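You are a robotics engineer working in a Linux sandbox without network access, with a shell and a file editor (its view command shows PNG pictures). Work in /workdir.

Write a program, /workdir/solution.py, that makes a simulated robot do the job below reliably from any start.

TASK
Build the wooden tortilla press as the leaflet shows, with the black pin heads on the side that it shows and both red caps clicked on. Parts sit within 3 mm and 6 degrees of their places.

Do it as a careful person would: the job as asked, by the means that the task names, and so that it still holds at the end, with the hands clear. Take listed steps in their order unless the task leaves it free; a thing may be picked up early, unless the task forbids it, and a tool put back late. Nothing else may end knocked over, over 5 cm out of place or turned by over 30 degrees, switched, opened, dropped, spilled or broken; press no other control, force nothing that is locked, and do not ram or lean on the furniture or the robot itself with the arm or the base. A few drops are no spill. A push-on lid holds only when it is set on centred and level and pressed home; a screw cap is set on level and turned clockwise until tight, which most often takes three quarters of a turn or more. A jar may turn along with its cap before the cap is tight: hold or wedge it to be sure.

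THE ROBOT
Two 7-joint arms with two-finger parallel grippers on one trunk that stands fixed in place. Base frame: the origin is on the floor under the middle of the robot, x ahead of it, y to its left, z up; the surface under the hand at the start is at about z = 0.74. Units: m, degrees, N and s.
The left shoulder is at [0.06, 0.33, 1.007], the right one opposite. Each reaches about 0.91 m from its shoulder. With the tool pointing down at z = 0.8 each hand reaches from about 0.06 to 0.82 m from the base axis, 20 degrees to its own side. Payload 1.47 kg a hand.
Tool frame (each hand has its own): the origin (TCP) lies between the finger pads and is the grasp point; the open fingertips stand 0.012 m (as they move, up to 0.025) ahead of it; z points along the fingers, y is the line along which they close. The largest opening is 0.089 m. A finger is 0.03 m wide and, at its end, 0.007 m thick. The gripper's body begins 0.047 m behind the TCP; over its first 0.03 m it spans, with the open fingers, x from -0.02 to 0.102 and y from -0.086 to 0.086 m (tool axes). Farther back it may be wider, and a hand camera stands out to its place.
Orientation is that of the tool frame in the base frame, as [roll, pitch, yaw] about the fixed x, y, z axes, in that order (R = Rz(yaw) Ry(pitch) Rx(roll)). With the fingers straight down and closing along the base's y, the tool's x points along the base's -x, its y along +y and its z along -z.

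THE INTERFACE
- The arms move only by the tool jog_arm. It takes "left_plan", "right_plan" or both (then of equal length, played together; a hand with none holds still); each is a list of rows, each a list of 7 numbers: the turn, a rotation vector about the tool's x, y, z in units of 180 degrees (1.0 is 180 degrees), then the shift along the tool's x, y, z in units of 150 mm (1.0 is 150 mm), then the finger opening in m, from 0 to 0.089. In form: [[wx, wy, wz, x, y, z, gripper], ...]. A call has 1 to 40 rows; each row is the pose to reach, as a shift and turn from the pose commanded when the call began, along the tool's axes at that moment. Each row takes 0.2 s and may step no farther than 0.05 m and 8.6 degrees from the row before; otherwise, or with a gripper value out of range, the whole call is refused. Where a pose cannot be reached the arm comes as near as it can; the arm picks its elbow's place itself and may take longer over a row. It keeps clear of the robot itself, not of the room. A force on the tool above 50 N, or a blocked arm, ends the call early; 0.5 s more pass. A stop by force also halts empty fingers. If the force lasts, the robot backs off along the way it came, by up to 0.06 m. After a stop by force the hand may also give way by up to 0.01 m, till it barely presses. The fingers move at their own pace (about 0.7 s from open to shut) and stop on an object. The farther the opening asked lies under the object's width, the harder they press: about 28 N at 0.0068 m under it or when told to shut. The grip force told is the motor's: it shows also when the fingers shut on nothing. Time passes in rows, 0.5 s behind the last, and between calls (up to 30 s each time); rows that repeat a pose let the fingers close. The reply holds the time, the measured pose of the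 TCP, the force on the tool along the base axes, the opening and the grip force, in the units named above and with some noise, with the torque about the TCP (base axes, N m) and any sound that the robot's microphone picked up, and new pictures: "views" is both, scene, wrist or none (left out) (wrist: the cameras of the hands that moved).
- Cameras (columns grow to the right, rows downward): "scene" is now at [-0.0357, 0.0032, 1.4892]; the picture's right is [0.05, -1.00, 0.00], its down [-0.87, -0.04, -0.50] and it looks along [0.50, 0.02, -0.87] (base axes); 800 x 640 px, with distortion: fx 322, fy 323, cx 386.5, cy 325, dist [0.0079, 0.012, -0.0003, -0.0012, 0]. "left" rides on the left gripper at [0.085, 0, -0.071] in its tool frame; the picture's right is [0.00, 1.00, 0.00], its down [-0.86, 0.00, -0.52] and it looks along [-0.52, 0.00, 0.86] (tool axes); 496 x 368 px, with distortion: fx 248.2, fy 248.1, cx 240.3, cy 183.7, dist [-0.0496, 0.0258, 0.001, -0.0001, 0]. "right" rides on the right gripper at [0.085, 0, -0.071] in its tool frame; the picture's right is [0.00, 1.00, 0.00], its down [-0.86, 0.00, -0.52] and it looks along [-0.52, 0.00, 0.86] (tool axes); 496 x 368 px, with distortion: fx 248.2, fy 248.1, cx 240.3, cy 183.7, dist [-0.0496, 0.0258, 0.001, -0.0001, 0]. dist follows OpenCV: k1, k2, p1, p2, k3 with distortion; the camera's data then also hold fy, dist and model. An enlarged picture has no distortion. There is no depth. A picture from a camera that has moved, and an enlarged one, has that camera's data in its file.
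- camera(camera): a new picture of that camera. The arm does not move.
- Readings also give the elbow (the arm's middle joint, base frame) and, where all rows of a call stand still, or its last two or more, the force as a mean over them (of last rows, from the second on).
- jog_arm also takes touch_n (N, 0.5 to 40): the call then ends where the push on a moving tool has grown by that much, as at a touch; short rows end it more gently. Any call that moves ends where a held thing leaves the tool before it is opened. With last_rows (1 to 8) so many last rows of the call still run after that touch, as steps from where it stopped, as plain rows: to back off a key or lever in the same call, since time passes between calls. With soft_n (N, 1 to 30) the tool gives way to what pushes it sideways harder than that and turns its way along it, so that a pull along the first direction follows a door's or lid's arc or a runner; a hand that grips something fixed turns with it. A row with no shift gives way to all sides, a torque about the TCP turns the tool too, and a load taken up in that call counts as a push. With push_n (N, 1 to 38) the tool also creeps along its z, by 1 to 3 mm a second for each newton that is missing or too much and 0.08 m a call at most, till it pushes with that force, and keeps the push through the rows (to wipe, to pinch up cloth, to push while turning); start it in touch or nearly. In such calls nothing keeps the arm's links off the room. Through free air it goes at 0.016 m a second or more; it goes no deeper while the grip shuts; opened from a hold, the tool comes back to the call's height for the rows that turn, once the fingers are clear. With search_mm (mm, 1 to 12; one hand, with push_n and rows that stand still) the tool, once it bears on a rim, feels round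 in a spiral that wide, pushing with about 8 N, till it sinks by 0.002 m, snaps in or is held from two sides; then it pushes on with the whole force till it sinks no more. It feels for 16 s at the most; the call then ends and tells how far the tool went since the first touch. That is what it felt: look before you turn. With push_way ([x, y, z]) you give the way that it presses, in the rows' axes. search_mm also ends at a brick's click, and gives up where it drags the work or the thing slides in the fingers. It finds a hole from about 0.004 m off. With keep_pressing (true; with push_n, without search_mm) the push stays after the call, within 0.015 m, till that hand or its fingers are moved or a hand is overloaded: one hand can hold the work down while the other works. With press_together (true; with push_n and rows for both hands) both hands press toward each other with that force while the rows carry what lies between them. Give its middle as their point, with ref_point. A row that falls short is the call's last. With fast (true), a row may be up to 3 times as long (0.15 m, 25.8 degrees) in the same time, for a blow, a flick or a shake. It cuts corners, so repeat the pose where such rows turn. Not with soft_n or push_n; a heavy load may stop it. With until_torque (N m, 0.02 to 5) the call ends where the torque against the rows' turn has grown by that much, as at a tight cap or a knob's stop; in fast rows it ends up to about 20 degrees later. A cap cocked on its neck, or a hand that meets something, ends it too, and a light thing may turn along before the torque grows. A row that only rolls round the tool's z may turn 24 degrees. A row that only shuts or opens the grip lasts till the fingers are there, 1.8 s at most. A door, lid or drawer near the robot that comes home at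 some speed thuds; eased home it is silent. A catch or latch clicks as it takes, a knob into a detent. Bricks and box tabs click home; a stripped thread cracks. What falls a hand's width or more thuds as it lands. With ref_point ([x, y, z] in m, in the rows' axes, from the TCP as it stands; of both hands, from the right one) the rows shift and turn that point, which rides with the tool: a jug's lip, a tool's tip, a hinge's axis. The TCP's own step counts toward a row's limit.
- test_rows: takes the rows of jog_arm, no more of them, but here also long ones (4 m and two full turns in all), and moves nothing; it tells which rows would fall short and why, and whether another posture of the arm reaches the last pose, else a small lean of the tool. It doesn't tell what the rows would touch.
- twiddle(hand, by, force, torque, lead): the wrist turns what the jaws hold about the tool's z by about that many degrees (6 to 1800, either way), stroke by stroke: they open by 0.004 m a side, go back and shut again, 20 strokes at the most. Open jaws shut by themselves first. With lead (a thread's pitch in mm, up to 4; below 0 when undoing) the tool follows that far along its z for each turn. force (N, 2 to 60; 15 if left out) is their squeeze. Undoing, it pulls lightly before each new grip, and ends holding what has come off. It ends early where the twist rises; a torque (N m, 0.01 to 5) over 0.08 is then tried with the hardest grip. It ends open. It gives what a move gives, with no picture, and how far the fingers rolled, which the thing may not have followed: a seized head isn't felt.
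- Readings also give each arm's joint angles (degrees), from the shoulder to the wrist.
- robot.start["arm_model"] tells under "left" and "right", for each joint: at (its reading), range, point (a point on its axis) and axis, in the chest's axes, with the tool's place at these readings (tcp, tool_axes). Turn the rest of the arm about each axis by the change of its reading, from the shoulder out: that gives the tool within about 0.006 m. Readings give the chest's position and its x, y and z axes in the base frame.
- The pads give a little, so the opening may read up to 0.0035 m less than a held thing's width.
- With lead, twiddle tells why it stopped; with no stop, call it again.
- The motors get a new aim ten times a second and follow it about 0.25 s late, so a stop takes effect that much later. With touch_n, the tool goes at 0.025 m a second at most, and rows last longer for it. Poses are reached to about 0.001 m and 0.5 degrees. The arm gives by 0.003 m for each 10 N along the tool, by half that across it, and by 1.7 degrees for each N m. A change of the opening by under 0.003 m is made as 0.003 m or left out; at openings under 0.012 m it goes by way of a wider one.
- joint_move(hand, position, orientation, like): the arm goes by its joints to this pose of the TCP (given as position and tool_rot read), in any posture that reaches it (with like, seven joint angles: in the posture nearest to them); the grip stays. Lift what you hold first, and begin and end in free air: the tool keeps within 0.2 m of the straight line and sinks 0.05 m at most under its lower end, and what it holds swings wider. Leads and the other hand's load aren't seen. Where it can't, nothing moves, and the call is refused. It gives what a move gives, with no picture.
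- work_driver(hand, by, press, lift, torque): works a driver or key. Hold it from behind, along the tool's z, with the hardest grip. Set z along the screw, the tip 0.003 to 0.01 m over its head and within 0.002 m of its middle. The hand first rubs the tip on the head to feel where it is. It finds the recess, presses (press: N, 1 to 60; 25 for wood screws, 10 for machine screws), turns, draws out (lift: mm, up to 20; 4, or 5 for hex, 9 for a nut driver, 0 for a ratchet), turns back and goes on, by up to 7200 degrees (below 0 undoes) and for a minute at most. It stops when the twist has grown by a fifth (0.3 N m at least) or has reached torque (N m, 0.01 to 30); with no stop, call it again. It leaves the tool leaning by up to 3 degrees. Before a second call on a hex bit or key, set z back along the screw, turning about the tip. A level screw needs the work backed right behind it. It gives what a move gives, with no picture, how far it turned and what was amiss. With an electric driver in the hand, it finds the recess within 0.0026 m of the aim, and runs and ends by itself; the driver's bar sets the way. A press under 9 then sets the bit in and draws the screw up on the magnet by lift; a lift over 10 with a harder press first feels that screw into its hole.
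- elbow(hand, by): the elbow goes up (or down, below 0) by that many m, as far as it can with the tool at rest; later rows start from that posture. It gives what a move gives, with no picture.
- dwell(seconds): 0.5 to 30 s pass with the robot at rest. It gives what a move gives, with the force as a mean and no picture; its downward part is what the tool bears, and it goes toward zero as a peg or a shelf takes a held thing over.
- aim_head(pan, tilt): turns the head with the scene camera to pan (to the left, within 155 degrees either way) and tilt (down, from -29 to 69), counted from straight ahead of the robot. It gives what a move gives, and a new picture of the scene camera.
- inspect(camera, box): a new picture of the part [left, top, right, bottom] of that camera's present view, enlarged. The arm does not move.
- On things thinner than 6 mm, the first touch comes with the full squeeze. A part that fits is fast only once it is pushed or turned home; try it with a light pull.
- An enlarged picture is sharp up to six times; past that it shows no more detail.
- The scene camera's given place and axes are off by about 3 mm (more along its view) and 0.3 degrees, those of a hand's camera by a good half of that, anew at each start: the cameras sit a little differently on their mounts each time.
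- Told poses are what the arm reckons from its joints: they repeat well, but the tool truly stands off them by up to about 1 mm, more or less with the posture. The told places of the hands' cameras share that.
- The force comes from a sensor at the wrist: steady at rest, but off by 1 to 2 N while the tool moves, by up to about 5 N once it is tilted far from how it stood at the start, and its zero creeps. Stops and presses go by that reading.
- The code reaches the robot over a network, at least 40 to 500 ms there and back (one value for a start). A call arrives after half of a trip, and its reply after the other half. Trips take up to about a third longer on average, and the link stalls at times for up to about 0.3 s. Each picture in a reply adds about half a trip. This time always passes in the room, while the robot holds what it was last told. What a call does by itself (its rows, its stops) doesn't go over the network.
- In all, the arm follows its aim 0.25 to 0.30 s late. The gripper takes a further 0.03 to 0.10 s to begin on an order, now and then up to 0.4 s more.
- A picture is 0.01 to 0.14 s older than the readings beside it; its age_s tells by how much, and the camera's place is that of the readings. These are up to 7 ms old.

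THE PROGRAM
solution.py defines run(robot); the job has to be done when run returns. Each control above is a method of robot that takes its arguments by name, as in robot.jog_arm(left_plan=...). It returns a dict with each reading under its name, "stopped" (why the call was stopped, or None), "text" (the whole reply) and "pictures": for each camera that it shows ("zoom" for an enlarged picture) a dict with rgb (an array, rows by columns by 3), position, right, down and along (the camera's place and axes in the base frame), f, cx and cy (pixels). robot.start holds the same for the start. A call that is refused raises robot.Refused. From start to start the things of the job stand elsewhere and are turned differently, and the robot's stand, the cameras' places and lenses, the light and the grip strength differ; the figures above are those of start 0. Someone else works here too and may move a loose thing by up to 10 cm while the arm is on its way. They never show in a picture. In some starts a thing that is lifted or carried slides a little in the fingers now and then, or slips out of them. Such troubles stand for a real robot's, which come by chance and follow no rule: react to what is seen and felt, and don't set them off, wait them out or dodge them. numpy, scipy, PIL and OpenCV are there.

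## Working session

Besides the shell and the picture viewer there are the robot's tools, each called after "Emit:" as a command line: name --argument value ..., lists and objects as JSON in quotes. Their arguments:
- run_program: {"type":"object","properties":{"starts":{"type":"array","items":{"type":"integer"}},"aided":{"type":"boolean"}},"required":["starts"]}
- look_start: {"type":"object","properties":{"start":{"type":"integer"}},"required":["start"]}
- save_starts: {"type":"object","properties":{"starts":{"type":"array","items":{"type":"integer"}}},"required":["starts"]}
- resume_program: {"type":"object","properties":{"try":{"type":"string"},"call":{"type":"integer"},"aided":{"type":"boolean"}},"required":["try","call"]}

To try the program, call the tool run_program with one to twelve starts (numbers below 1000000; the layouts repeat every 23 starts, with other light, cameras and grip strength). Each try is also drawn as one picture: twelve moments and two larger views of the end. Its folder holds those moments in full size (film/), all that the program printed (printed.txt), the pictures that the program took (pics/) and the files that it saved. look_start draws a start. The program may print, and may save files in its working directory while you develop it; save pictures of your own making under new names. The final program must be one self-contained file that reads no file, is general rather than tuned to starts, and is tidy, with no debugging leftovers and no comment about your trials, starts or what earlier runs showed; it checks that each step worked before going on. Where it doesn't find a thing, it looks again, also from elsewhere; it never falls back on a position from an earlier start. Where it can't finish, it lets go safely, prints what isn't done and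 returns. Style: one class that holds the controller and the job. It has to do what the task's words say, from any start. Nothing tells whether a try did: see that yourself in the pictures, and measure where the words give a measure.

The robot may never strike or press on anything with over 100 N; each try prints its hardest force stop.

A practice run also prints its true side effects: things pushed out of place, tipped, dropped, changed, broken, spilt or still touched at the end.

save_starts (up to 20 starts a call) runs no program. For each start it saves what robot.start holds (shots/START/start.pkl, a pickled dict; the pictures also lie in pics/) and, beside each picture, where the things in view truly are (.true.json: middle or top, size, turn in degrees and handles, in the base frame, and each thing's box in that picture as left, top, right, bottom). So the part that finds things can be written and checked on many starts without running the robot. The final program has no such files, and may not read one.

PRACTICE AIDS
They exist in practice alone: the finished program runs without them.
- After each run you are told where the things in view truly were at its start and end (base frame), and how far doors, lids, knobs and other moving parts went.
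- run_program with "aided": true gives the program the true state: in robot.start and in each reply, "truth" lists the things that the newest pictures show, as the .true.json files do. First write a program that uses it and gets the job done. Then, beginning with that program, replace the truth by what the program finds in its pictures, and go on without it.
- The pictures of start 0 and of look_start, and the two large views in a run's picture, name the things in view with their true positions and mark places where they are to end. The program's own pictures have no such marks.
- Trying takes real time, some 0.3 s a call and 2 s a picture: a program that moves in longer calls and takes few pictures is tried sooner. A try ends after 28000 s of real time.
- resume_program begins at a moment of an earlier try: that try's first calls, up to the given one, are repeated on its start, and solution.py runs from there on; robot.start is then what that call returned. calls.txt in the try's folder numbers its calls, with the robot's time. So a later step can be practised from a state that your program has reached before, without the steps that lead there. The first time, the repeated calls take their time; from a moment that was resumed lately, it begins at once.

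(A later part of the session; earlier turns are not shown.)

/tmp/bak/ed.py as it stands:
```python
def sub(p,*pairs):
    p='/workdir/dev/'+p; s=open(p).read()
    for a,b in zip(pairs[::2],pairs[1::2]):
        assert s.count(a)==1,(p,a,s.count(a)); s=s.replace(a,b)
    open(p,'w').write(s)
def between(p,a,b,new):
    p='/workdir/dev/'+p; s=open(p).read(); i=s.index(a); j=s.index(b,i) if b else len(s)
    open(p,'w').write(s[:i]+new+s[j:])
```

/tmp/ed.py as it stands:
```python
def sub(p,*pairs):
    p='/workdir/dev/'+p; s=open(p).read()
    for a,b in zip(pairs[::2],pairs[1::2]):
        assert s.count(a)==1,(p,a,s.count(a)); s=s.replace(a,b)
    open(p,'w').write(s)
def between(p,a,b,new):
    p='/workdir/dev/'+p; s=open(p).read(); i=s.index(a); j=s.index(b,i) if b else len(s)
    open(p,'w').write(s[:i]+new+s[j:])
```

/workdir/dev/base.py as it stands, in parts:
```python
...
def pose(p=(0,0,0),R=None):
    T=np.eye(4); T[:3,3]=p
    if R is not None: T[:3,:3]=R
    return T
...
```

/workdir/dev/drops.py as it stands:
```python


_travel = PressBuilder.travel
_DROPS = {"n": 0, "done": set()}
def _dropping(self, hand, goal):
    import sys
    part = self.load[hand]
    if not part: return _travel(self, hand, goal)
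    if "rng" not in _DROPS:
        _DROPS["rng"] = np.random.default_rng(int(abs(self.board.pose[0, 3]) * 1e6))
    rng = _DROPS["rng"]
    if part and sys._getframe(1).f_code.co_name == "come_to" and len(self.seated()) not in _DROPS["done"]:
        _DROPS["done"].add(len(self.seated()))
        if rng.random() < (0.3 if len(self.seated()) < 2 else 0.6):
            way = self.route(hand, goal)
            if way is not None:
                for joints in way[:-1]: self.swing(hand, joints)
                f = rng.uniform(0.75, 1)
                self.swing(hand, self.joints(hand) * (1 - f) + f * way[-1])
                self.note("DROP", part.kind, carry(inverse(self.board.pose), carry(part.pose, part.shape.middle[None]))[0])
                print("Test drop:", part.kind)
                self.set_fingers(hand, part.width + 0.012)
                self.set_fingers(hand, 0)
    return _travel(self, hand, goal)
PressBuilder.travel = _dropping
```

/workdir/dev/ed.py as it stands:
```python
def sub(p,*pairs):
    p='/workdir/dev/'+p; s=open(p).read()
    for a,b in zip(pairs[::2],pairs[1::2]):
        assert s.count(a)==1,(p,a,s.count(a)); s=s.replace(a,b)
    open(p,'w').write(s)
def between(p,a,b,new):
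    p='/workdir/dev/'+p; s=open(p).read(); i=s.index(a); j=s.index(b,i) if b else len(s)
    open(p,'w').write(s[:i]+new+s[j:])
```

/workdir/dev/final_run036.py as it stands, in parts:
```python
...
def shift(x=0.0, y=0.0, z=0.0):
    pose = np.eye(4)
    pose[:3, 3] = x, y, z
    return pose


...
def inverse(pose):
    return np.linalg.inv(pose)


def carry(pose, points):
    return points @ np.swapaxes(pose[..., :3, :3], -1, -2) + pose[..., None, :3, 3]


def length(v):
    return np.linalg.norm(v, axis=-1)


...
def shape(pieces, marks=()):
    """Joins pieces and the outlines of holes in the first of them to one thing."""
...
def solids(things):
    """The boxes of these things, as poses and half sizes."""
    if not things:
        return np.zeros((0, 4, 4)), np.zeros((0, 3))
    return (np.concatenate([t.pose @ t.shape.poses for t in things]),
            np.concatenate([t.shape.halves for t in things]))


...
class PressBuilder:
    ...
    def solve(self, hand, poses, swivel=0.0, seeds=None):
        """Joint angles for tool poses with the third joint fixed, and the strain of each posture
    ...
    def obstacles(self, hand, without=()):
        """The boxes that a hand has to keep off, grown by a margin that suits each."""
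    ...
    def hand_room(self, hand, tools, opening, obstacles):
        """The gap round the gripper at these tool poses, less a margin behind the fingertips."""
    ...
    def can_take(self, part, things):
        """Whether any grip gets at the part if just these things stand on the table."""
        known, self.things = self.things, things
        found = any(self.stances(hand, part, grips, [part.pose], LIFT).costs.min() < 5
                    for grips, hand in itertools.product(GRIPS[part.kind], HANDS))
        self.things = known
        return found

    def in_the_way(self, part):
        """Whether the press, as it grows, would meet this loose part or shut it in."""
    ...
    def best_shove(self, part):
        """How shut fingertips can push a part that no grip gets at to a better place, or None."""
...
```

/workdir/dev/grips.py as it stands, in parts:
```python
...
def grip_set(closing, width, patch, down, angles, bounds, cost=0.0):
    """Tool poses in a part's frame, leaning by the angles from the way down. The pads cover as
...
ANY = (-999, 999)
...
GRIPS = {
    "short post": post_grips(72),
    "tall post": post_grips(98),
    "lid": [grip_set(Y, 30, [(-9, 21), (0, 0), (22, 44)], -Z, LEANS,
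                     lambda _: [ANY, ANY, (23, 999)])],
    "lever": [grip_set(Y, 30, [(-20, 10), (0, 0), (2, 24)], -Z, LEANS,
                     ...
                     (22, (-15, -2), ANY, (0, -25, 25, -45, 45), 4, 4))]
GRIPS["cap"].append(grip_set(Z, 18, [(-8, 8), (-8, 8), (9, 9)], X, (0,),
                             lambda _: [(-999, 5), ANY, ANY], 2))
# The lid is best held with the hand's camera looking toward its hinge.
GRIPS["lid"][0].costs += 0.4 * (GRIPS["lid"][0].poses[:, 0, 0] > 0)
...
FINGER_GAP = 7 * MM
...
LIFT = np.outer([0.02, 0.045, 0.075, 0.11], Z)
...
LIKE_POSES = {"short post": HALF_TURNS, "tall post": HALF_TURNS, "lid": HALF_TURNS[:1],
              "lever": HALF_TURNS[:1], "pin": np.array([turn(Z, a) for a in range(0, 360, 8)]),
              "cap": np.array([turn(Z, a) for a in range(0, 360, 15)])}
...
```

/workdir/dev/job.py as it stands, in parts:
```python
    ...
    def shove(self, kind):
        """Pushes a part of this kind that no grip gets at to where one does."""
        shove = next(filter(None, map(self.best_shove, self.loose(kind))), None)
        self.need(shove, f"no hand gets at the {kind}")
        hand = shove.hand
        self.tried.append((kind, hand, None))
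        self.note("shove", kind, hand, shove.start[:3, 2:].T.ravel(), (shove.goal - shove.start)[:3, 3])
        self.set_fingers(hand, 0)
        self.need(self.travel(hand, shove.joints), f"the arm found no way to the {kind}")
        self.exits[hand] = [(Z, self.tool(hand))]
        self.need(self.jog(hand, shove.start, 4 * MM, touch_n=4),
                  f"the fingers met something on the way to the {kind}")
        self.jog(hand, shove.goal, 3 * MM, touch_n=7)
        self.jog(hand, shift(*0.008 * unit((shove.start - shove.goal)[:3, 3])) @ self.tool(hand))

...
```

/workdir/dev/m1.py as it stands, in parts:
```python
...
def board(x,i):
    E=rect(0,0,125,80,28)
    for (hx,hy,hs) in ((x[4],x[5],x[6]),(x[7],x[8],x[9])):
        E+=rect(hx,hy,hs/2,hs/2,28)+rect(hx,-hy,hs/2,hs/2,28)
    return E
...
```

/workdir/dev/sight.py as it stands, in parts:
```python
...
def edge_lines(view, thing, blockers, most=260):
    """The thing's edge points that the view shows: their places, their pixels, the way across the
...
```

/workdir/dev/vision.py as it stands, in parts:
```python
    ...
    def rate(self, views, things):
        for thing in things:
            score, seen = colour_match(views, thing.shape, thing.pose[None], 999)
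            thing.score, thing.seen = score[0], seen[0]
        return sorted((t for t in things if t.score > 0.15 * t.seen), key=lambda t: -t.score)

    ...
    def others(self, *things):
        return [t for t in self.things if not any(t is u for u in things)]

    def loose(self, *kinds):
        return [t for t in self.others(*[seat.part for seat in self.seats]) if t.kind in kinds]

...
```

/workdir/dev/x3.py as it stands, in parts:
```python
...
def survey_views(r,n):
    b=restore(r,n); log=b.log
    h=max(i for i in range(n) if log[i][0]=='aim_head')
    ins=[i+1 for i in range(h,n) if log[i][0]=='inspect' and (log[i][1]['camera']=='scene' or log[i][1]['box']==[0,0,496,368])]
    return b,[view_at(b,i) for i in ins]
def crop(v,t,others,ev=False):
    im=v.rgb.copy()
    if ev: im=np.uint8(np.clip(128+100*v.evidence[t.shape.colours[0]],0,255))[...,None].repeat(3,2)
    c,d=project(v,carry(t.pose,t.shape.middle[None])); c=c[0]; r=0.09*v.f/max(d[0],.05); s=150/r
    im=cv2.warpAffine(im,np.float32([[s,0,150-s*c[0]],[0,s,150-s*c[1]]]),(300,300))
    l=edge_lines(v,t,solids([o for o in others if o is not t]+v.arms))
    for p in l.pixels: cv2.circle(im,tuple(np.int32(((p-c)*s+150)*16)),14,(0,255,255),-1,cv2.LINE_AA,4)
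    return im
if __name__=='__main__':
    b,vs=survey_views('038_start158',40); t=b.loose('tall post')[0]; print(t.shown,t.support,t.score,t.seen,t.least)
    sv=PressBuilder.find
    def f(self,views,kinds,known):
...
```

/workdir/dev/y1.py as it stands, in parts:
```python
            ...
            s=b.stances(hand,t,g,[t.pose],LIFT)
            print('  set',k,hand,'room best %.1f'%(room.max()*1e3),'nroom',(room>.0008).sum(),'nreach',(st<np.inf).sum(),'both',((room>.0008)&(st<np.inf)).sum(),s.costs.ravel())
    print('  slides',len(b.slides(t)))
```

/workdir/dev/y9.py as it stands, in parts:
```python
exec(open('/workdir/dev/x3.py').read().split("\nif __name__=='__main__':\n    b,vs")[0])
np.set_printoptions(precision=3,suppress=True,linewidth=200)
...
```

View /tmp/m.jpg

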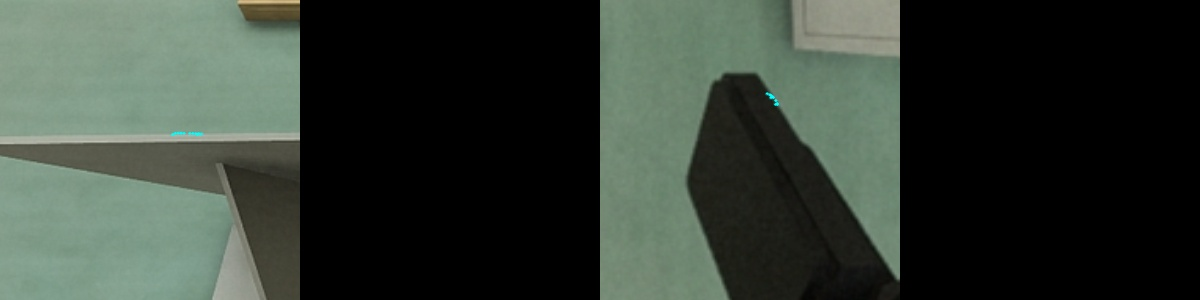

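```bash
cd /workdir/dev; export OMP_NUM_THREADS=1 OPENBLAS_NUM_THREADS=1; cat > /tmp/e.py <<'E'
from ed import *
sub('vision.py','if t.score > 0.15 * t.seen), key','if t.score > 0.15 * t.seen + 20), key')
E
PYTHONPATH=. python /tmp/e.py; awk 'length>100' geo.py grips.py sight.py motion.py vision.py plan.py job.py | grep -v 'self.note'; ./mkres 045_start146 84 pass; sed -n 78,85p ../runs/045_start146/calls.txt; grep -n "DROP" ../runs/045_start147/log.txt
```

```text
built
78 169.7 s jog_arm
79 171.1 s joint_move
80 173.2 s joint_move
81 175.3 s jog_arm
82 176.8 s jog_arm
83 178.3 s jog_arm
84 180.0 s jog_arm
85 182.4 s joint_move
38:96 DROP tall post [-0.115 -0.085  0.128]
```

Emit:
resume_program --try "045_start146" --call 82

```text
start 146: the program ran to its end; ended at 690 s after 274 calls; force stops 0; side effects: none; picture: runs/046_start146/film.png
truly, at the start (base frame, m): press board middle [0.553, -0.015, 0.754], turned -90.0 degrees; short hinge post middle [0.348, 0.112, 0.776], turned 70.0 degrees; short hinge post middle [0.355, 0.004, 0.776], turned -132.0 degrees; tall lever post middle [0.441, -0.225, 0.789], turned -90.0 degrees; tall lever post middle [0.608, -0.235, 0.789], turned 15.0 degrees; painted press lid middle [0.647, 0.211, 0.762], turned -87.0 degrees; press lever middle [0.439, 0.428, 0.752], turned -25.0 degrees; steel pin middle [0.622, -0.325, 0.756], turned 178.0 degrees; steel pin middle [0.682, -0.327, 0.756], turned 178.0 degrees; red end cap middle [0.696, -0.211, 0.749], turned -38.0 degrees; red end cap middle [0.38, -0.235, 0.749], turned -28.0 degrees; parts block middle [0.53, -0.17, 0.753], turned -90.0 degrees; pin rest middle [0.652, -0.322, 0.748], turned -92.0 degrees
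truly, at the end (base frame, m): press board middle [0.553, -0.015, 0.754], turned -90.0 degrees; short hinge post middle [0.653, -0.04, 0.78], turned -90.0 degrees; short hinge post middle [0.653, 0.008, 0.78], turned 90.0 degrees; tall lever post middle [0.453, 0.011, 0.793], turned -91.0 degrees; tall lever post middle [0.453, -0.039, 0.793], turned 89.0 degrees; painted press lid middle [0.572, -0.015, 0.79], turned -91.0 degrees; press lever middle [0.568, -0.014, 0.824], turned -91.0 degrees; steel pin middle [0.453, -0.017, 0.823], turned -179.0 degrees; steel pin middle [0.653, -0.019, 0.799], turned -1.0 degrees; red end cap middle [0.454, 0.03, 0.824], turned 179.0 degrees; red end cap middle [0.653, 0.028, 0.799], turned 179.0 degrees
The press is built.
```

```bash
cd /workdir/dev; ./mkres 045_start147 100 pass; ./lg 045_start147 90 112 160
```

```text
built
91 part tall post [0.95] 0.94 72 [0.1 -0.1 0.2 | 0.1 0 0.1]
94 grip tall post 0.94 0.91 74
94 taken tall post 0.0181 None
96 DROP tall post [-0.115 -0.085 0.128]
98 setback the tall post slipped out of the fingers
106 review short post 118 0.85 0.91
106 review short post 166 0.74 0.88
106 review tall post 96 0.08 -1.0
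106 review tall post 276 0.11 -1.01
112 review short post 174 0.71 0.67
112 review short post 217 0.68 0.5
112 review tall post 249 0.09 -0.62
112 review tall post 421 0.11 -0.89
112 survey 5 36s [[3.1 -4.3 1.7 | 0 0.1 0.1] [-0.8 0.2 1.7 | 0 0 0] [-0.5 1.6 2.7 | 0 0 0]]
112 move tall post left 1.1 True [-0.064 -0.252 -0.966 0.405 0.25 0.824] [ 0.257 0.017 -0.966 0.72 0.048 0.829]
```

Emit:
resume_program --try "045_start147" --call 98

```text
start 147: the program ran to its end; ended at 988 s after 374 calls; force stops 0; side effects: none; picture: runs/047_start147/film.png
truly, at the start (base frame, m): press board middle [0.625, 0.019, 0.754], turned -87.0 degrees; short hinge post middle [0.848, 0.008, 0.776], turned 134.0 degrees; short hinge post middle [0.735, 0.3, 0.776], turned 109.0 degrees; tall lever post middle [0.405, 0.248, 0.789], turned 166.0 degrees; tall lever post middle [0.724, 0.398, 0.789], turned -121.0 degrees; painted press lid middle [0.714, -0.211, 0.762], turned -58.0 degrees; press lever middle [0.735, -0.378, 0.752], turned 87.0 degrees; steel pin middle [0.648, 0.321, 0.756], turned 28.0 degrees; steel pin middle [0.595, 0.293, 0.756], turned 28.0 degrees; red end cap middle [0.789, 0.047, 0.749], turned -18.0 degrees; red end cap middle [0.774, 0.347, 0.749], turned 125.0 degrees; leaflet middle [0.353, -0.008, 0.873], turned 94.0 degrees; pin rest middle [0.623, 0.303, 0.748], turned 117.0 degrees; parts block middle [0.67, 0.17, 0.753], turned 90.0 degrees
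truly, at the end (base frame, m): press board middle [0.625, 0.019, 0.754], turned -87.0 degrees; short hinge post middle [0.525, 0.039, 0.78], turned 93.0 degrees; short hinge post middle [0.527, -0.01, 0.78], turned 93.0 degrees; tall lever post middle [0.724, 0.049, 0.793], turned -87.0 degrees; tall lever post middle [0.727, 0.0, 0.793], turned 93.0 degrees; painted press lid middle [0.609, 0.019, 0.79], turned 93.0 degrees; press lever middle [0.613, 0.018, 0.824], turned 93.0 degrees; steel pin middle [0.527, 0.017, 0.799], turned 3.0 degrees; steel pin middle [0.726, 0.027, 0.823], turned -177.0 degrees; red end cap middle [0.529, -0.03, 0.799], turned 3.0 degrees; red end cap middle [0.728, -0.02, 0.823], turned -177.0 degrees
Setback: the cap is not where it was.
The press is built.
```

```bash
cd /workdir/dev; ./mk; cat drops.py >> ../solution.py; python3 -m py_compile ../solution.py
```

```text
built
```

Emit:
run_program --starts '[148,149,151,152,153,155]' --aided true

```text
start 148: the program ran to its end; ended at 1045 s after 517 calls; force stops 0; side effects: none; picture: runs/048_start148/film.png
truly, at the start (base frame, m): press board middle [0.568, -0.063, 0.754], turned -90.0 degrees; short hinge post middle [0.735, -0.161, 0.776], turned 135.0 degrees; short hinge post middle [0.545, -0.281, 0.776], turned 147.0 degrees; tall lever post middle [0.735, -0.099, 0.789], turned 145.0 degrees; tall lever post middle [0.491, -0.142, 0.777], turned 90.0 degrees; painted press lid middle [0.611, 0.158, 0.762], turned 111.0 degrees; press lever middle [0.619, 0.411, 0.752], turned -74.0 degrees; steel pin middle [0.616, -0.403, 0.756], turned -157.0 degrees; steel pin middle [0.671, -0.379, 0.756], turned -157.0 degrees; red end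 cap middle [0.506, -0.383, 0.749], turned -65.0 degrees; red end cap middle [0.41, -0.139, 0.749], turned -135.0 degrees; parts block middle [0.58, -0.221, 0.753], turned -90.0 degrees; pin rest middle [0.643, -0.387, 0.748], turned -67.0 degrees
truly, at the end (base frame, m): press board middle [0.57, -0.065, 0.754], turned -90.0 degrees; short hinge post middle [0.67, -0.09, 0.78], turned 90.0 degrees; short hinge post middle [0.67, -0.041, 0.78], turned 90.0 degrees; tall lever post middle [0.471, -0.088, 0.793], turned 90.0 degrees; tall lever post middle [0.471, -0.039, 0.793], turned -90.0 degrees; painted press lid middle [0.588, -0.064, 0.79], turned -90.0 degrees; press lever middle [0.586, -0.065, 0.824], turned -90.0 degrees; steel pin middle [0.669, -0.068, 0.799], turned 180.0 degrees; steel pin middle [0.471, -0.068, 0.823], turned 180.0 degrees; red end cap middle [0.471, -0.021, 0.823], turned 0.0 degrees; red end cap middle [0.67, -0.021, 0.799], turned 0.0 degrees
Test drop: short post
Setback: the short post slipped out of the fingers.
Test drop: lid
Setback: the lid slipped out of the fingers.
Setback: the cap is not where it was.
Setback: the arm found no way to the cap's place.
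The press is built.

start 149: the program ran to its end; ended at 1476 s after 553 calls; force stops 0; side effects: none; picture: runs/048_start149/film.png
truly, at the start (base frame, m): press board middle [0.39, -0.033, 0.754], turned -88.0 degrees; short hinge post middle [0.57, -0.221, 0.749], turned 132.0 degrees; short hinge post middle [0.598, 0.055, 0.776], turned -122.0 degrees; tall lever post middle [0.415, -0.437, 0.789], turned 166.0 degrees; tall lever post middle [0.59, -0.128, 0.789], turned 157.0 degrees; painted press lid middle [0.534, 0.223, 0.762], turned -119.0 degrees; press lever middle [0.332, 0.31, 0.752], turned -13.0 degrees; steel pin middle [0.54, -0.303, 0.756], turned 4.0 degrees; steel pin middle [0.6, -0.298, 0.756], turned -177.0 degrees; red end cap middle [0.341, -0.389, 0.749], turned -113.0 degrees; red end cap middle [0.34, -0.237, 0.749], turned -167.0 degrees; parts block middle [0.427, -0.165, 0.753], turned -91.0 degrees; pin rest middle [0.569, -0.295, 0.748], turned -86.0 degrees
truly, at the end (base frame, m): press board middle [0.381, -0.03, 0.754], turned -88.0 degrees; short hinge post middle [0.48, -0.001, 0.78], turned 92.0 degrees; short hinge post middle [0.481, -0.051, 0.78], turned -88.0 degrees; tall lever post middle [0.28, -0.009, 0.793], turned 92.0 degrees; tall lever post middle [0.282, -0.058, 0.793], turned 92.0 degrees; painted press lid middle [0.399, -0.028, 0.79], turned -88.0 degrees; press lever middle [0.332, 0.31, 0.752], turned -13.0 degrees; steel pin middle [0.54, -0.303, 0.756], turned 4.0 degrees; steel pin middle [0.481, -0.03, 0.8], turned -175.0 degrees; red end cap middle [0.48, 0.043, 0.779], turned 2.0 degrees; red end cap middle [0.336, -0.226, 0.749], turned -173.0 degrees
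Test drop: short post
Setback: the short post slipped out of the fingers.
Test drop: tall post
Setback: the tall post slipped out of the fingers.
Test drop: tall post
Setback: the tall post slipped out of the fingers.
Test drop: cap
Setback: the cap slipped out of the fingers.
Not done: cap of step 5, lever of step 6, pin of step 7, cap of step 8

start 151: the program ran to its end; ended at 1596 s after 755 calls; force stops 0; side effects: none; picture: runs/048_start151/film.png
truly, at the start (base frame, m): press board middle [0.7, 0.123, 0.754], turned 96.0 degrees; short hinge post middle [0.808, 0.533, 0.776], turned -46.0 degrees; short hinge post middle [0.362, 0.325, 0.776], turned -23.0 degrees; tall lever post middle [0.497, 0.288, 0.789], turned 119.0 degrees; tall lever post middle [0.726, 0.441, 0.789], turned -43.0 degrees; painted press lid middle [0.678, -0.106, 0.762], turned -88.0 degrees; press lever middle [0.695, -0.381, 0.752], turned -176.0 degrees; steel pin middle [0.636, 0.428, 0.756], turned 7.0 degrees; steel pin middle [0.576, 0.422, 0.756], turned 7.0 degrees; red end cap middle [0.83, 0.321, 0.749], turned -36.0 degrees; red end cap middle [0.734, 0.366, 0.749], turned 144.0 degrees; leaflet middle [0.385, 0.016, 0.873], turned 79.0 degrees; pin rest middle [0.606, 0.42, 0.748], turned 97.0 degrees; parts block middle [0.67, 0.27, 0.753], turned 90.0 degrees
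truly, at the end (base frame, m): press board middle [0.702, 0.125, 0.754], turned 96.0 degrees; short hinge post middle [0.605, 0.09, 0.78], turned 96.0 degrees; short hinge post middle [0.601, 0.139, 0.78], turned -84.0 degrees; tall lever post middle [0.804, 0.111, 0.793], turned -84.0 degrees; tall lever post middle [0.8, 0.159, 0.793], turned -84.0 degrees; painted press lid middle [0.685, 0.124, 0.79], turned 96.0 degrees; press lever middle [0.689, 0.123, 0.824], turned 96.0 degrees; steel pin middle [0.802, 0.138, 0.823], turned -174.0 degrees; steel pin middle [0.603, 0.119, 0.799], turned 6.0 degrees; red end cap middle [0.807, 0.091, 0.823], turned -174.0 degrees; red end cap middle [0.607, 0.072, 0.799], turned 5.0 degrees
Test drop: tall post
Setback: the tall post slipped out of the fingers.
Test drop: tall post
Setback: the tall post slipped out of the fingers.
Setback: no hand gets at the tall post.
Test drop: pin
Setback: the pin slipped out of the fingers.
Test drop: cap
Setback: the cap slipped out of the fingers.
Test drop: lever
Setback: the lever slipped out of the fingers.
The press is built.

start 152: the program ran to its end; ended at 1378 s after 602 calls; force stops 0; side effects: none; picture: runs/048_start152/film.png
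truly, at the start (base frame, m): press board middle [0.41, -0.021, 0.754], turned -91.0 degrees; short hinge post middle [0.613, -0.363, 0.776], turned 50.0 degrees; short hinge post middle [0.249, -0.197, 0.776], turned -139.0 degrees; tall lever post middle [0.639, -0.162, 0.789], turned -126.0 degrees; tall lever post middle [0.569, -0.02, 0.789], turned -175.0 degrees; painted press lid middle [0.432, 0.188, 0.762], turned -172.0 degrees; press lever middle [0.533, 0.446, 0.752], turned 112.0 degrees; steel pin middle [0.449, -0.309, 0.756], turned -180.0 degrees; steel pin middle [0.509, -0.309, 0.756], turned -180.0 degrees; red end cap middle [0.31, -0.319, 0.749], turned 114.0 degrees; red end cap middle [0.671, -0.238, 0.749], turned -178.0 degrees; parts block middle [0.43, -0.17, 0.753], turned -90.0 degrees; pin rest middle [0.479, -0.305, 0.748], turned -90.0 degrees; leaflet middle [0.741, 0.11, 0.873], turned -92.0 degrees
truly, at the end (base frame, m): press board middle [0.41, -0.02, 0.754], turned -92.0 degrees; short hinge post middle [0.511, 0.001, 0.78], turned 88.0 degrees; short hinge post middle [0.51, -0.047, 0.78], turned -92.0 degrees; tall lever post middle [0.311, 0.009, 0.793], turned -92.0 degrees; tall lever post middle [0.309, -0.042, 0.793], turned 88.0 degrees; painted press lid middle [0.428, -0.02, 0.79], turned -92.0 degrees; press lever middle [0.425, -0.019, 0.824], turned 88.0 degrees; steel pin middle [0.511, -0.027, 0.8], turned -178.0 degrees; steel pin middle [0.311, -0.021, 0.824], turned -178.0 degrees; red end cap middle [0.515, 0.025, 0.779], turned 117.0 degrees; red end cap middle [0.512, 0.02, 0.8], turned -3.0 degrees
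Test drop: short post
Setback: the short post slipped out of the fingers.
Setback: the short post is not where it was.
Test drop: tall post
Setback: the tall post slipped out of the fingers.
Test drop: lid
Setback: the lid slipped out of the fingers.
Test drop: cap
Setback: the cap slipped out of the fingers.
Setback: the cap is not where it was.
Setback: the cap is not where it was.
Setback: the cap is not where it was.
Test drop: lever
Setback: the lever slipped out of the fingers.
Setback: no hand gets at the cap.
Setback: no hand gets at the cap.
Setback: no hand gets at the cap.
Setback: no hand gets at the cap.
Not done: cap of step 8

start 153: the program ran to its end; ended at 1574 s after 674 calls; force stops 0; side effects: none; picture: runs/048_start153/film.png
truly, at the start (base frame, m): press board middle [0.519, 0.043, 0.754], turned 77.0 degrees; short hinge post middle [0.667, -0.188, 0.776], turned 2.0 degrees; short hinge post middle [0.526, -0.308, 0.776], turned 73.0 degrees; tall lever post middle [0.734, -0.157, 0.789], turned -151.0 degrees; tall lever post middle [0.732, -0.009, 0.789], turned -141.0 degrees; painted press lid middle [0.601, 0.267, 0.762], turned -98.0 degrees; press lever middle [0.574, 0.429, 0.752], turned -100.0 degrees; steel pin middle [0.523, -0.223, 0.756], turned -179.0 degrees; steel pin middle [0.583, -0.222, 0.756], turned -179.0 degrees; red end cap middle [0.549, -0.366, 0.749], turned -128.0 degrees; red end cap middle [0.446, -0.18, 0.749], turned -77.0 degrees; pin rest middle [0.553, -0.218, 0.748], turned -89.0 degrees; parts block middle [0.58, -0.12, 0.753], turned -90.0 degrees
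truly, at the end (base frame, m): press board middle [0.521, 0.043, 0.754], turned 77.0 degrees; short hinge post middle [0.613, -0.003, 0.78], turned 77.0 degrees; short hinge post middle [0.624, 0.045, 0.78], turned -103.0 degrees; tall lever post middle [0.429, 0.089, 0.793], turned -103.0 degrees; tall lever post middle [0.418, 0.041, 0.793], turned 77.0 degrees; painted press lid middle [0.539, 0.039, 0.79], turned -103.0 degrees; press lever middle [0.536, 0.039, 0.824], turned 77.0 degrees; steel pin middle [0.424, 0.062, 0.823], turned 167.0 degrees; steel pin middle [0.618, 0.017, 0.799], turned 167.0 degrees; red end cap middle [0.434, 0.108, 0.823], turned 167.0 degrees; red end cap middle [0.629, 0.063, 0.799], turned 167.0 degrees
Test drop: short post
Setback: the short post slipped out of the fingers.
Test drop: tall post
Setback: the tall post slipped out of the fingers.
Test drop: tall post
Setback: the tall post slipped out of the fingers.
Test drop: lid
Setback: the lid slipped out of the fingers.
Test drop: cap
Setback: the cap slipped out of the fingers.
Setback: the cap is not where it was.
Test drop: lever
Setback: the lever slipped out of the fingers.
Test drop: pin
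Setback: the pin slipped out of the fingers.
Test drop: cap
Setback: the cap slipped out of the fingers.
The press is built.

start 155: the program ran to its end; ended at 1376 s after 568 calls; force stops 0; side effects: none; picture: runs/048_start155/film.png
truly, at the start (base frame, m): press board middle [0.42, 0.1, 0.754], turned -90.0 degrees; short hinge post middle [0.344, 0.251, 0.776], turned 8.0 degrees; short hinge post middle [0.335, -0.263, 0.776], turned 152.0 degrees; tall lever post middle [0.409, -0.317, 0.789], turned 18.0 degrees; tall lever post middle [0.247, -0.045, 0.789], turned 92.0 degrees; painted press lid middle [0.503, 0.3, 0.762], turned -82.0 degrees; press lever middle [0.49, 0.526, 0.752], turned -121.0 degrees; steel pin middle [0.56, -0.182, 0.756], turned -177.0 degrees; steel pin middle [0.62, -0.179, 0.756], turned -177.0 degrees; red end cap middle [0.448, -0.01, 0.749], turned -71.0 degrees; red end cap middle [0.322, -0.195, 0.749], turned 162.0 degrees; parts block middle [0.43, -0.07, 0.753], turned -90.0 degrees; pin rest middle [0.591, -0.176, 0.748], turned -87.0 degrees; leaflet middle [0.756, 0.145, 0.873], turned -83.0 degrees
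truly, at the end (base frame, m): press board middle [0.417, 0.101, 0.754], turned -90.0 degrees; short hinge post middle [0.517, 0.075, 0.78], turned -90.0 degrees; short hinge post middle [0.518, 0.124, 0.78], turned 90.0 degrees; tall lever post middle [0.318, 0.126, 0.793], turned -90.0 degrees; tall lever post middle [0.317, 0.076, 0.793], turned 90.0 degrees; painted press lid middle [0.436, 0.1, 0.79], turned -90.0 degrees; press lever middle [0.432, 0.101, 0.824], turned -90.0 degrees; steel pin middle [0.518, 0.097, 0.799], turned 180.0 degrees; steel pin middle [0.318, 0.098, 0.823], turned -1.0 degrees; red end cap middle [0.319, 0.145, 0.823], turned -1.0 degrees; red end cap middle [0.518, 0.144, 0.799], turned 0.0 degrees
Test drop: short post
Setback: the short post slipped out of the fingers.
Test drop: tall post
Setback: the tall post slipped out of the fingers.
Setback: the tall post slipped out of the fingers.
Test drop: lid
Setback: the lid slipped out of the fingers.
Test drop: pin
Setback: the pin slipped out of the fingers.
Setback: the lever slipped out of the fingers.
Test drop: pin
Setback: the pin slipped out of the fingers.
The press is built.
```

```bash
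cd /workdir/dev; n=$(grep "DROP cap" ../runs/048_start149/log.txt | cut -d' ' -f1); ./lg 048_start149 $n 999 150 | grep -v "review\|survey\| load \| grip \|taken" | head -50; echo; n=$(grep "DROP cap" ../runs/048_start152/log.txt | cut -d' ' -f1); ./lg 048_start152 $n $((n+110)) 170 | grep -v "review\|survey\| load \| grip \|taken\|squeeze" | head -32
```

```text
329 DROP cap [0.1 0.071 0.101]
331 setback the cap slipped out of the fingers
345 shove cap left [ 0. -0. -1. 0.307 -0.225 0.768] [ 0.062 -0.023 0. ]
366 shove cap left [-0. 0. -1. 0.424 -0.258 0.768] [-0.066 0. 0. ]
387 shove cap left [ 0. 0. -1. 0.301 -0.27 0.768] [0.062 0.023 0. ]
408 shove cap left [ 0. 0. -1. 0.354 -0.252 0.768] [0.062 0.023 0. ]
429 shove cap right [-0.171 0.47 -0.866 0.475 -0.221 0.768] [-0.054 -0.019 0. ]
448 shove cap left [-0. -0. -1. 0.425 -0.227 0.768] [-0.062 -0.023 0. ]
469 shove cap left [ 0. 0. -1. 0.301 -0.274 0.768] [0.062 0.023 0. ]
490 shove cap left [-0. 0. -1. 0.421 -0.254 0.768] [-0.062 0.023 0. ]
511 shove cap left [ 0. -0. -1. 0.304 -0.211 0.768] [ 0.062 -0.023 0. ]
532 shove cap left [-0. 0. -1. 0.42 -0.254 0.768] [-0.062 0.023 0. ]

307 DROP cap [0.099 0.072 0.102]
309 setback the cap slipped out of the fingers
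323 move cap left 4.5 True [-0.005 -0.952 -0.307 0.512 0.044 0.806] [-0.252 -0.352 -0.901 0.518 0.036 0.817]
326 part cap [0 0] 0 0 [0 0 0 | 0 0 0]
326 setback the cap is not where it was
340 move cap left 4.9 True [ 0.079 -0.971 -0.225 0.51 0.043 0.805] [-0.466 -0.407 -0.786 0.52 0.036 0.812]
343 part cap [0 0] 0 0 [0 0 0 | 0 0 0]
343 setback the cap is not where it was
357 move cap left 4.9 True [-0.443 -0.348 -0.826 0.516 0.039 0.812] [-0.224 -0.954 -0.199 0.523 0.041 0.81 ]
361 part cap [0.26 0.29] 0.24 136 [4.6 1.1 -0.8 | 0.5 0.5 -0.3]
361 setback the cap is not where it was
376 move cap right 8.2 False [-0.002 -0.002 -1. 0.674 -0.241 0.767] [ 0. 0. -1. 0.621 -0.161 0.768]
380 part cap [0.85 0.52] 0.82 148 [-0.4 1.5 1.2 | 0 -0.1 0]
382 part cap [0.83 0.5] 0.83 146 [0.3 0.3 0 | 0 -0.1 0]
394 move cap left 5.4 True [ 0.343 0.008 -0.939 0.607 -0.162 0.772] [-0.029 -0.939 -0.344 0.513 0.041 0.815]
398 part cap [0.82 0.48] 0.81 147 [-0.8 -1.4 0.4 | 0 0.2 0]
400 part cap [0.88 0.56] 0.86 128 [-0.5 -0.1 0.2 | 0 0.1 0]
409 press 0.87 [-1.5 1.3 0.5 | 0 0 0.1] [boa:12:0.79 sho:45:0.87 sho:58:0.87 lid:42:0.88]
414 press 0.87 [2.1 -1.1 -0.2 | 0 0 -0.8] [boa:24:0.76 sho:73:0.95 sho:9:0.62 lid:81:0.9 pin:64:0.82]
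417 prop pin [-0.1 -0.2 1.0 | 0.1 -0.1 -0.2] None
```

```bash
cd /workdir/dev; export OMP_NUM_THREADS=1 OPENBLAS_NUM_THREADS=1; grep -l " part [a-z ]* \[0[ 0]*\] 0 0 " ../runs/*/log.txt | tr '\n' ' '; cat > y10.py <<'E'
exec(open('/workdir/dev/x3.py').read().split("\nif __name__=='__main__':\n    b,vs")[0])
np.set_printoptions(precision=3,suppress=True,linewidth=200)
rows=[]
for r,n in (('048_start149',345),('048_start149',366),('048_start152',323),('048_start152',357),('048_start152',376)):
    b,vs=survey_views(r,n); t=min(b.loose('cap'),key=lambda t:length(t.pose[:3,3]-b.board.pose[:3,3])); loc=inverse(b.board.pose)@t.pose
    print(r,n,b.tag,len(b.loose('cap')),carry(loc,t.shape.middle[None])[0],loc[:3,2],round(t.support,2),'way',b.in_the_way(t),'take',b.can_take(t,b.things),'shove',bool(b.best_shove(t)))
    if n==345:
      for k,g in enumerate(GRIPS['cap']):
        hand='left'
        poses=t.pose[None,None]@LIKE_POSES['cap']; tools=(poses@g.poses[:,None,None]).reshape(-1,4,4); tools=tools[tools[:,2,2]<-0.17]
        ob=b.obstacles(hand,[t]); room=np.min([b.hand_room(hand,shift(*o)@tools,g.width+FINGER_GAP,ob) for o in [0*Z,*LIFT]],0); st=b.solve(hand,tools)[1]
        print('  set',k,'room best %.1f'%(room.max()*1e3),'nroom',(room>.0008).sum(),'reach',(st<np.inf).sum(),'best reachable %.1f'%(room[st<np.inf].max()*1e3))
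    vs=sorted(vs[1:],key=lambda v:-len(edge_lines(v,t,solids(b.others(t)+v.arms),9999).points)*v.f/length(v.pose[:3,3]-t.pose[:3,3]))[:1]
    rows.append(cv2.resize(crop(vs[0],t,b.things)[50:250,50:250],(240,240)))
cv2.imwrite('/tmp/m.jpg',np.hstack(rows)[:,:,::-1])
E
python y10.py
```

```text
../runs/048_start152/log.txt 048_start149 345 plan 2 [0.1   0.069 0.041] [-0.005  1.     0.002] 0.44 way True take False shove False
  set 0 room best -6.5 nroom 0 reach 86 best reachable -6.5
  set 1 room best -4.1 nroom 0 reach 16 best reachable -4.1
  set 2 room best -4.5 nroom 0 reach 44 best reachable -4.5
  set 3 room best -20.6 nroom 0 reach 16 best reachable -22.0
  set 4 room best -1.7 nroom 0 reach 14 best reachable -1.7
048_start149 366 plan 2 [0.099 0.069 0.04 ] [-0.004  1.     0.002] 0.45 way True take False shove False
048_start152 323 plan 2 [0.094 0.048 0.051] [0.464 0.103 0.88 ] 0.38 way True take True shove False
048_start152 357 plan 2 [0.093 0.047 0.052] [0.5   0.096 0.861] 0.37 way True take True shove False
048_start152 376 plan 2 [0.102 0.048 0.039] [ 0.806  0.592 -0.   ] 0.5 way True take False shove False
```

View /tmp/m.jpg

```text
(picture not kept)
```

```bash
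cd /workdir/dev; export OMP_NUM_THREADS=1 OPENBLAS_NUM_THREADS=1; cat > /tmp/e.py <<'E'
from ed import *
sub('plan.py','''        shove = next(filter(None, map(self.best_shove, self.loose(kind))), None)
''','''        stuck = [part for part in self.loose(kind) if not self.can_take(part, self.things)]
        shove = next(filter(None, map(self.best_shove, stuck or self.loose(kind))), None)
''')
between('grips.py','GRIPS["cap"].append(','# The lid is best held','''GRIPS["cap"] += [grip_set(Z, 18, [(-8, 8), (-8, 8), (9, 9)], X, angles,
                          lambda _, deep=deep: [(-999, deep), ANY, ANY], cost)
                 for angles, deep, cost in (((0,), 5, 2), ((-45, 45), 7.5, 3))]
''')
E
PYTHONPATH=. python /tmp/e.py; sed -i 's/if n==345:/if n in (345,376):/' y10.py; python y10.py | grep -v "set [0-3]"
```

```text
048_start149 345 plan 2 [0.1   0.069 0.041] [-0.005  1.     0.002] 0.44 way True take False shove False
  set 4 room best -1.7 nroom 0 reach 14 best reachable -1.7
048_start149 366 plan 2 [0.099 0.069 0.04 ] [-0.004  1.     0.002] 0.45 way True take False shove False
048_start152 323 plan 2 [0.094 0.048 0.051] [0.464 0.103 0.88 ] 0.38 way True take True shove False
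048_start152 357 plan 2 [0.093 0.047 0.052] [0.5   0.096 0.861] 0.37 way True take True shove False
048_start152 376 plan 2 [0.102 0.048 0.039] [ 0.806  0.592 -0.   ] 0.5 way True take False shove False
  set 4 room best -11.4 nroom 0 reach 9 best reachable -12.9Traceback (most recent call last):
  File "/tmp/e.py", line 2, in <module>
    sub('plan.py','''        shove = next(filter(None, map(self.best_shove, self.loose(kind))), None)
    ~~~^^^^^^^^^^^^^^^^^^^^^^^^^^^^^^^^^^^^^^^^^^^^^^^^^^^^^^^^^^^^^^^^^^^^^^^^^^^^^^^^^^^^^^^^^^^^^^
    ''','''        stuck = [part for part in self.loose(kind) if not self.can_take(part, self.things)]
    ^^^^^^^^^^^^^^^^^^^^^^^^^^^^^^^^^^^^^^^^^^^^^^^^^^^^^^^^^^^^^^^^^^^^^^^^^^^^^^^^^^^^^^^^^^^^^^^^^^
            shove = next(filter(None, map(self.best_shove, stuck or self.loose(kind))), None)
            ^^^^^^^^^^^^^^^^^^^^^^^^^^^^^^^^^^^^^^^^^^^^^^^^^^^^^^^^^^^^^^^^^^^^^^^^^^^^^^^^^
    ''')
    ^^^^
  File "/tmp/ed.py", line 4, in sub
    assert s.count(a)==1,(p,a,s.count(a)); s=s.replace(a,b)
           ^^^^^^^^^^^^^
AssertionError: ('/workdir/dev/plan.py', '        shove = next(filter(None, map(self.best_shove, self.loose(kind))), None)\n', 0)
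```

```bash
cd /workdir/dev; export OMP_NUM_THREADS=1 OPENBLAS_NUM_THREADS=1; sed -i "s/sub('plan.py'/sub('job.py'/" /tmp/e.py; PYTHONPATH=. python /tmp/e.py; python y10.py | grep -v "set [0-3]"
```

```text
048_start149 345 plan 2 [0.1   0.069 0.041] [-0.005  1.     0.002] 0.44 way True take False shove False
  set 4 room best -1.7 nroom 0 reach 14 best reachable -1.7
  set 5 room best -1.6 nroom 0 reach 27 best reachable -1.6
048_start149 366 plan 2 [0.099 0.069 0.04 ] [-0.004  1.     0.002] 0.45 way True take False shove False
048_start152 323 plan 2 [0.094 0.048 0.051] [0.464 0.103 0.88 ] 0.38 way True take True shove False
048_start152 357 plan 2 [0.093 0.047 0.052] [0.5   0.096 0.861] 0.37 way True take True shove False
048_start152 376 plan 2 [0.102 0.048 0.039] [ 0.806  0.592 -0.   ] 0.5 way True take False shove False
  set 4 room best -11.4 nroom 0 reach 9 best reachable -12.9
  set 5 room best -10.6 nroom 0 reach 18 best reachable -10.6
```

```bash
cd /workdir/dev; cat > /tmp/e.py <<'E'
from ed import *
between('grips.py','GRIPS["cap"] += [','# The lid is best held','''GRIPS["cap"].append(grip_set(Z, 18, [(-8, 8), (-8, 8), (9, 9)], X, (0,),
                             lambda _: [(-999, 5), ANY, ANY], 2))
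''')
E
PYTHONPATH=. python /tmp/e.py; ./mkfinal; cd ..; wc -l solution.py; awk 'length>100{print FILENAME": "FNR}' solution.py; grep -n "note(\|open(\|imwrite\|pickle\|truth\|sleep" solution.py; python3 - <<'E'
import ast,re,collections
s=open('/workdir/solution.py').read(); t=ast.parse(s)
names=[n.name for n in ast.walk(t) if isinstance(n,(ast.FunctionDef,ast.ClassDef))]+[x.id for n in t.body if isinstance(n,ast.Assign) for g in n.targets for x in ast.walk(g) if isinstance(x,ast.Name)]
print('unused:',[n for n in set(names) if len(re.findall(r'\b'+n+r'\b',s))<2])
for f in ast.walk(t):
    if isinstance(f,ast.FunctionDef):
        st={x.id for x in ast.walk(f) if isinstance(x,ast.Name) and isinstance(x.ctx,ast.Store)}; ld={x.id for x in ast.walk(f) if isinstance(x,ast.Name) and isinstance(x.ctx,ast.Load)}
        if st-ld-{'_'}: print(f.name,st-ld)
print([n.name for n in t.body if isinstance(n,ast.ClassDef)])
E
grep -n "#" solution.py | grep -v "# ---" | cut -c1-130; cp solution.py dev/final_run049.py; cat /tmp/chk.py | head -40
```

```text
built final
2158 solution.py
unused: ['__init__']
['PressBuilder']
87:# A piece has a bounding box, edge points (place, direction, the normals on both sides, whether
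88:# it is a crease) and skin points (place, normal, colour, area).
200:# The press's frame is the board's: x toward the hinge, the pin heads toward -y. Posts, lid and
201:# lever share these axes. A pin's z runs from under its head to its tip, a cap's into its mouth.
379:# Grips that serve only to get a fallen part out of an awkward spot.
394:# The lid is best held with the hand's camera looking toward its hinge.
396:# A lever that lies on its side is set down on an edge, from which it tips flat.
431:# With the pin's head against one post, a clicked cap stands so far off the other.
464:# Offsets across the way in at which a part is tried, one after the other.
471:# For each colour: log(R/G) and log(B/G), how much these vary, and the highest log(G), all counted
472:# from the table's. Brighter light is bluer, by so much for each step in log(G).
479:# What a pixel that looks like a colour (column) says for a thing of a colour (row) being there.
745:# Where pins fit into the grooves of their rest.
748:# The lies in which a part is set down; the more often one is listed, the more often it is tried.
751:# Slopes along a thing's two level axes, for things that lean on others.
757:# How far (mm, degrees; in its own axes) a part may sit from its place in the press.
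764:# The arm's links are what lies within GIRTH of these boxes (x, y, z ranges). Each is given in one
765:# of four frames: the upper arm's, the elbow's, the forearm's end's and the wrist's.
772:# Changes of the joint angles that raise the hand.
776:# How often the work is taken up again after a setback.
984:            # What slips out of the fingers should land on the table and stay there.
1322:            # It may lie on the board, which has the same colour.
1470:            # The leaflet has the pin heads on the side where the pins are laid out.
1623:        # The hand's camera measures best when it looks down at a slant.
import numpy as np
# board, short x2, tall x2, lid, lever, pin x2, cap x2 : (x,y,z,turn), y of the pins at the start
D={
141:([(.575,-.056,.754,-105),(.666,-.106,.78,74),(.679,-.059,.78,-105),(.485,-.005,.793,76),(.473,-.053,.793,75),(.594,-.061,.79,-105),(.59,-.059,.824,-105),(.671,-.086,.799,164),(.478,-.032,.823,164),(.491,.013,.823,164),(.684,-.04,.799,164)],-.342),
142:([(.713,-.045,.754,89),(.612,-.067,.78,89),(.614,-.018,.78,-91),(.812,-.072,.793,-91),(.813,-.023,.793,89),(.696,-.045,.79,89),(.7,-.045,.824,89),(.813,-.045,.823,179),(.614,-.04,.799,-1),(.812,-.092,.823,179),(.612,-.087,.799,179)],.273),
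143:([(.699,.026,.754,83),(.603,.063,.78,-97),(.597,.015,.78,-98),(.801,.037,.793,83),(.795,-.011,.793,83),(.682,.028,.79,83),(.686,.027,.824,83),(.799,.016,.823,173),(.601,.042,.799,173),(.793,-.031,.823,-7),(.595,-.005,.799,173)],.376),
144:([(.606,.04,.754,-93),(.704,.009,.78,86),(.707,.058,.78,-94),(.508,.071,.793,87),(.505,.021,.793,-93),(.624,.039,.79,-94),(.621,.039,.824,-93),(.507,.043,.823,177),(.705,.031,.799,176),(.509,.09,.823,177),(.709,.078,.799,-4)],-.251),
145:([(.411,.091,.754,-82),(.514,.08,.78,98),(.507,.128,.78,-83),(.309,.101,.793,98),(.316,.053,.793,-82),(.43,.093,.79,-82),(.425,.093,.824,-82),(.312,.074,.823,-172),(.511,.101,.799,-172),(.306,.121,.823,-172),(.504,.148,.799,8)],-.2),
146:([(.556,-.012,.754,-90),(.657,-.036,.78,90),(.657,.013,.78,90),(.457,-.036,.793,-90),(.457,.013,.793,90),(.575,-.011,.79,-90),(.572,-.012,.824,-90),(.656,-.015,.799,180),(.457,-.015,.823,180),(.457,.032,.823,0),(.657,.032,.799,180)],-.325),
147:([(.626,.016,.754,-86),(.525,.033,.78,94),(.528,-.016,.78,-85),(.728,-.001,.793,-86),(.724,.048,.793,-86),(.609,.015,.79,94),(.613,.015,.824,94),(.527,.012,.799,4),(.726,.027,.823,5),(.53,-.035,.799,4),(.73,-.02,.823,-175)],.321),
148:([(.572,-.063,.754,-90),(.672,-.087,.78,90),(.672,-.038,.78,90),(.472,-.088,.793,90),(.472,-.039,.793,-90),(.589,-.063,.79,-90),(.588,-.063,.824,-90),(.473,-.066,.823,-180),(.671,-.066,.799,-180),(.473,-.019,.823,0),(.671,-.019,.799,0)],-.403),
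149:([(.391,-.027,.754,-88),(.491,.001,.78,92),(.493,-.047,.78,92),(.291,-.006,.793,-87),(.293,-.056,.793,-88),(.41,-.026,.79,-88),(.406,-.025,.824,-87),(.292,-.034,.823,2),(.491,-.026,.799,-178),(.29,.013,.823,2),(.49,.021,.799,-178)],-.303),
150:([(.666,-.008,.754,-72),(.769,0,.78,107),(.754,.046,.78,-72),(.578,-.061,.793,-72),(.563,-.015,.793,108),(.683,-.002,.79,-73),(.68,-.005,.824,-73),(.762,.02,.799,-162),(.572,-.041,.823,-162),(.748,.065,.799,-162),(.558,.004,.823,-162)],-.278),
151:([(.701,.128,.754,98),(.606,.089,.78,-82),(.598,.138,.78,-82),(.803,.12,.793,-82),(.796,.168,.793,-81),(.685,.125,.79,98),(.687,.127,.824,99),(.602,.116,.799,9),(.798,.149,.824,-179),(.805,.102,.825,-171),(.609,.07,.799,9)],.428),
152:([(.412,-.022,.754,-92),(.513,-.001,.78,89),(.511,-.05,.78,-92),(.313,.006,.793,-92),(.312,-.044,.793,88),(.43,-.023,.79,-92),(.427,-.023,.824,-92),(.312,-.022,.823,179),(.511,-.028,.799,178),(.513,.019,.799,-2),(.314,.025,.824,-2)],-.309),
}
names="s- s+ t- t+ lid lever hpin lpin hcap lcap".split()
rows={}
for s,(d,py) in D.items():
    d=np.array(d,float); b=d[0]
    a=np.radians(b[3]); v=np.array([np.cos(a),np.sin(a)]); v*=np.sign(v[1]*(py-b[1]))
    u=np.array([v[1],-v[0]]); u*=np.sign(u@(d[1:3,:2].mean(0)-b[:2]))
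    L=np.c_[(d[1:,:2]-b[:2])@u,(d[1:,:2]-b[:2])@v,d[1:,2]-b[2]]*1000
    o=list(np.argsort(L[:2,1]))+list(2+np.argsort(L[2:4,1]))+[4,5]+list(6+np.argsort(L[6:8,2]))+list(8+np.argsort(L[8:10,2]))
    L=L[o]; rows[s]=L
    ang=[(x-b[3]+90)%180-90 for x in d[1:7,3]]
    ax=[np.degrees(np.arctan2(np.hypot(*(L[8+i]-L[6+i])[[0,2]]),-(L[8+i]-L[6+i])[1])) for i in (0,1)]
    print(s,"wood turn max",np.abs(ang).max(),"pin axes off",np.round(ax,1),"pin-cap",np.round([np.linalg.norm(L[8+i]-L[6+i]) for i in (0,1)],1))
M=np.median(list(rows.values()),0)
for n,m in zip(names,M): print(n,np.round(m,1))
for s,L in rows.items(): 
    e=np.linalg.norm(L-M,axis=1); print(s,"largest offset %.1f mm"%e.max(),names[e.argmax()])
```

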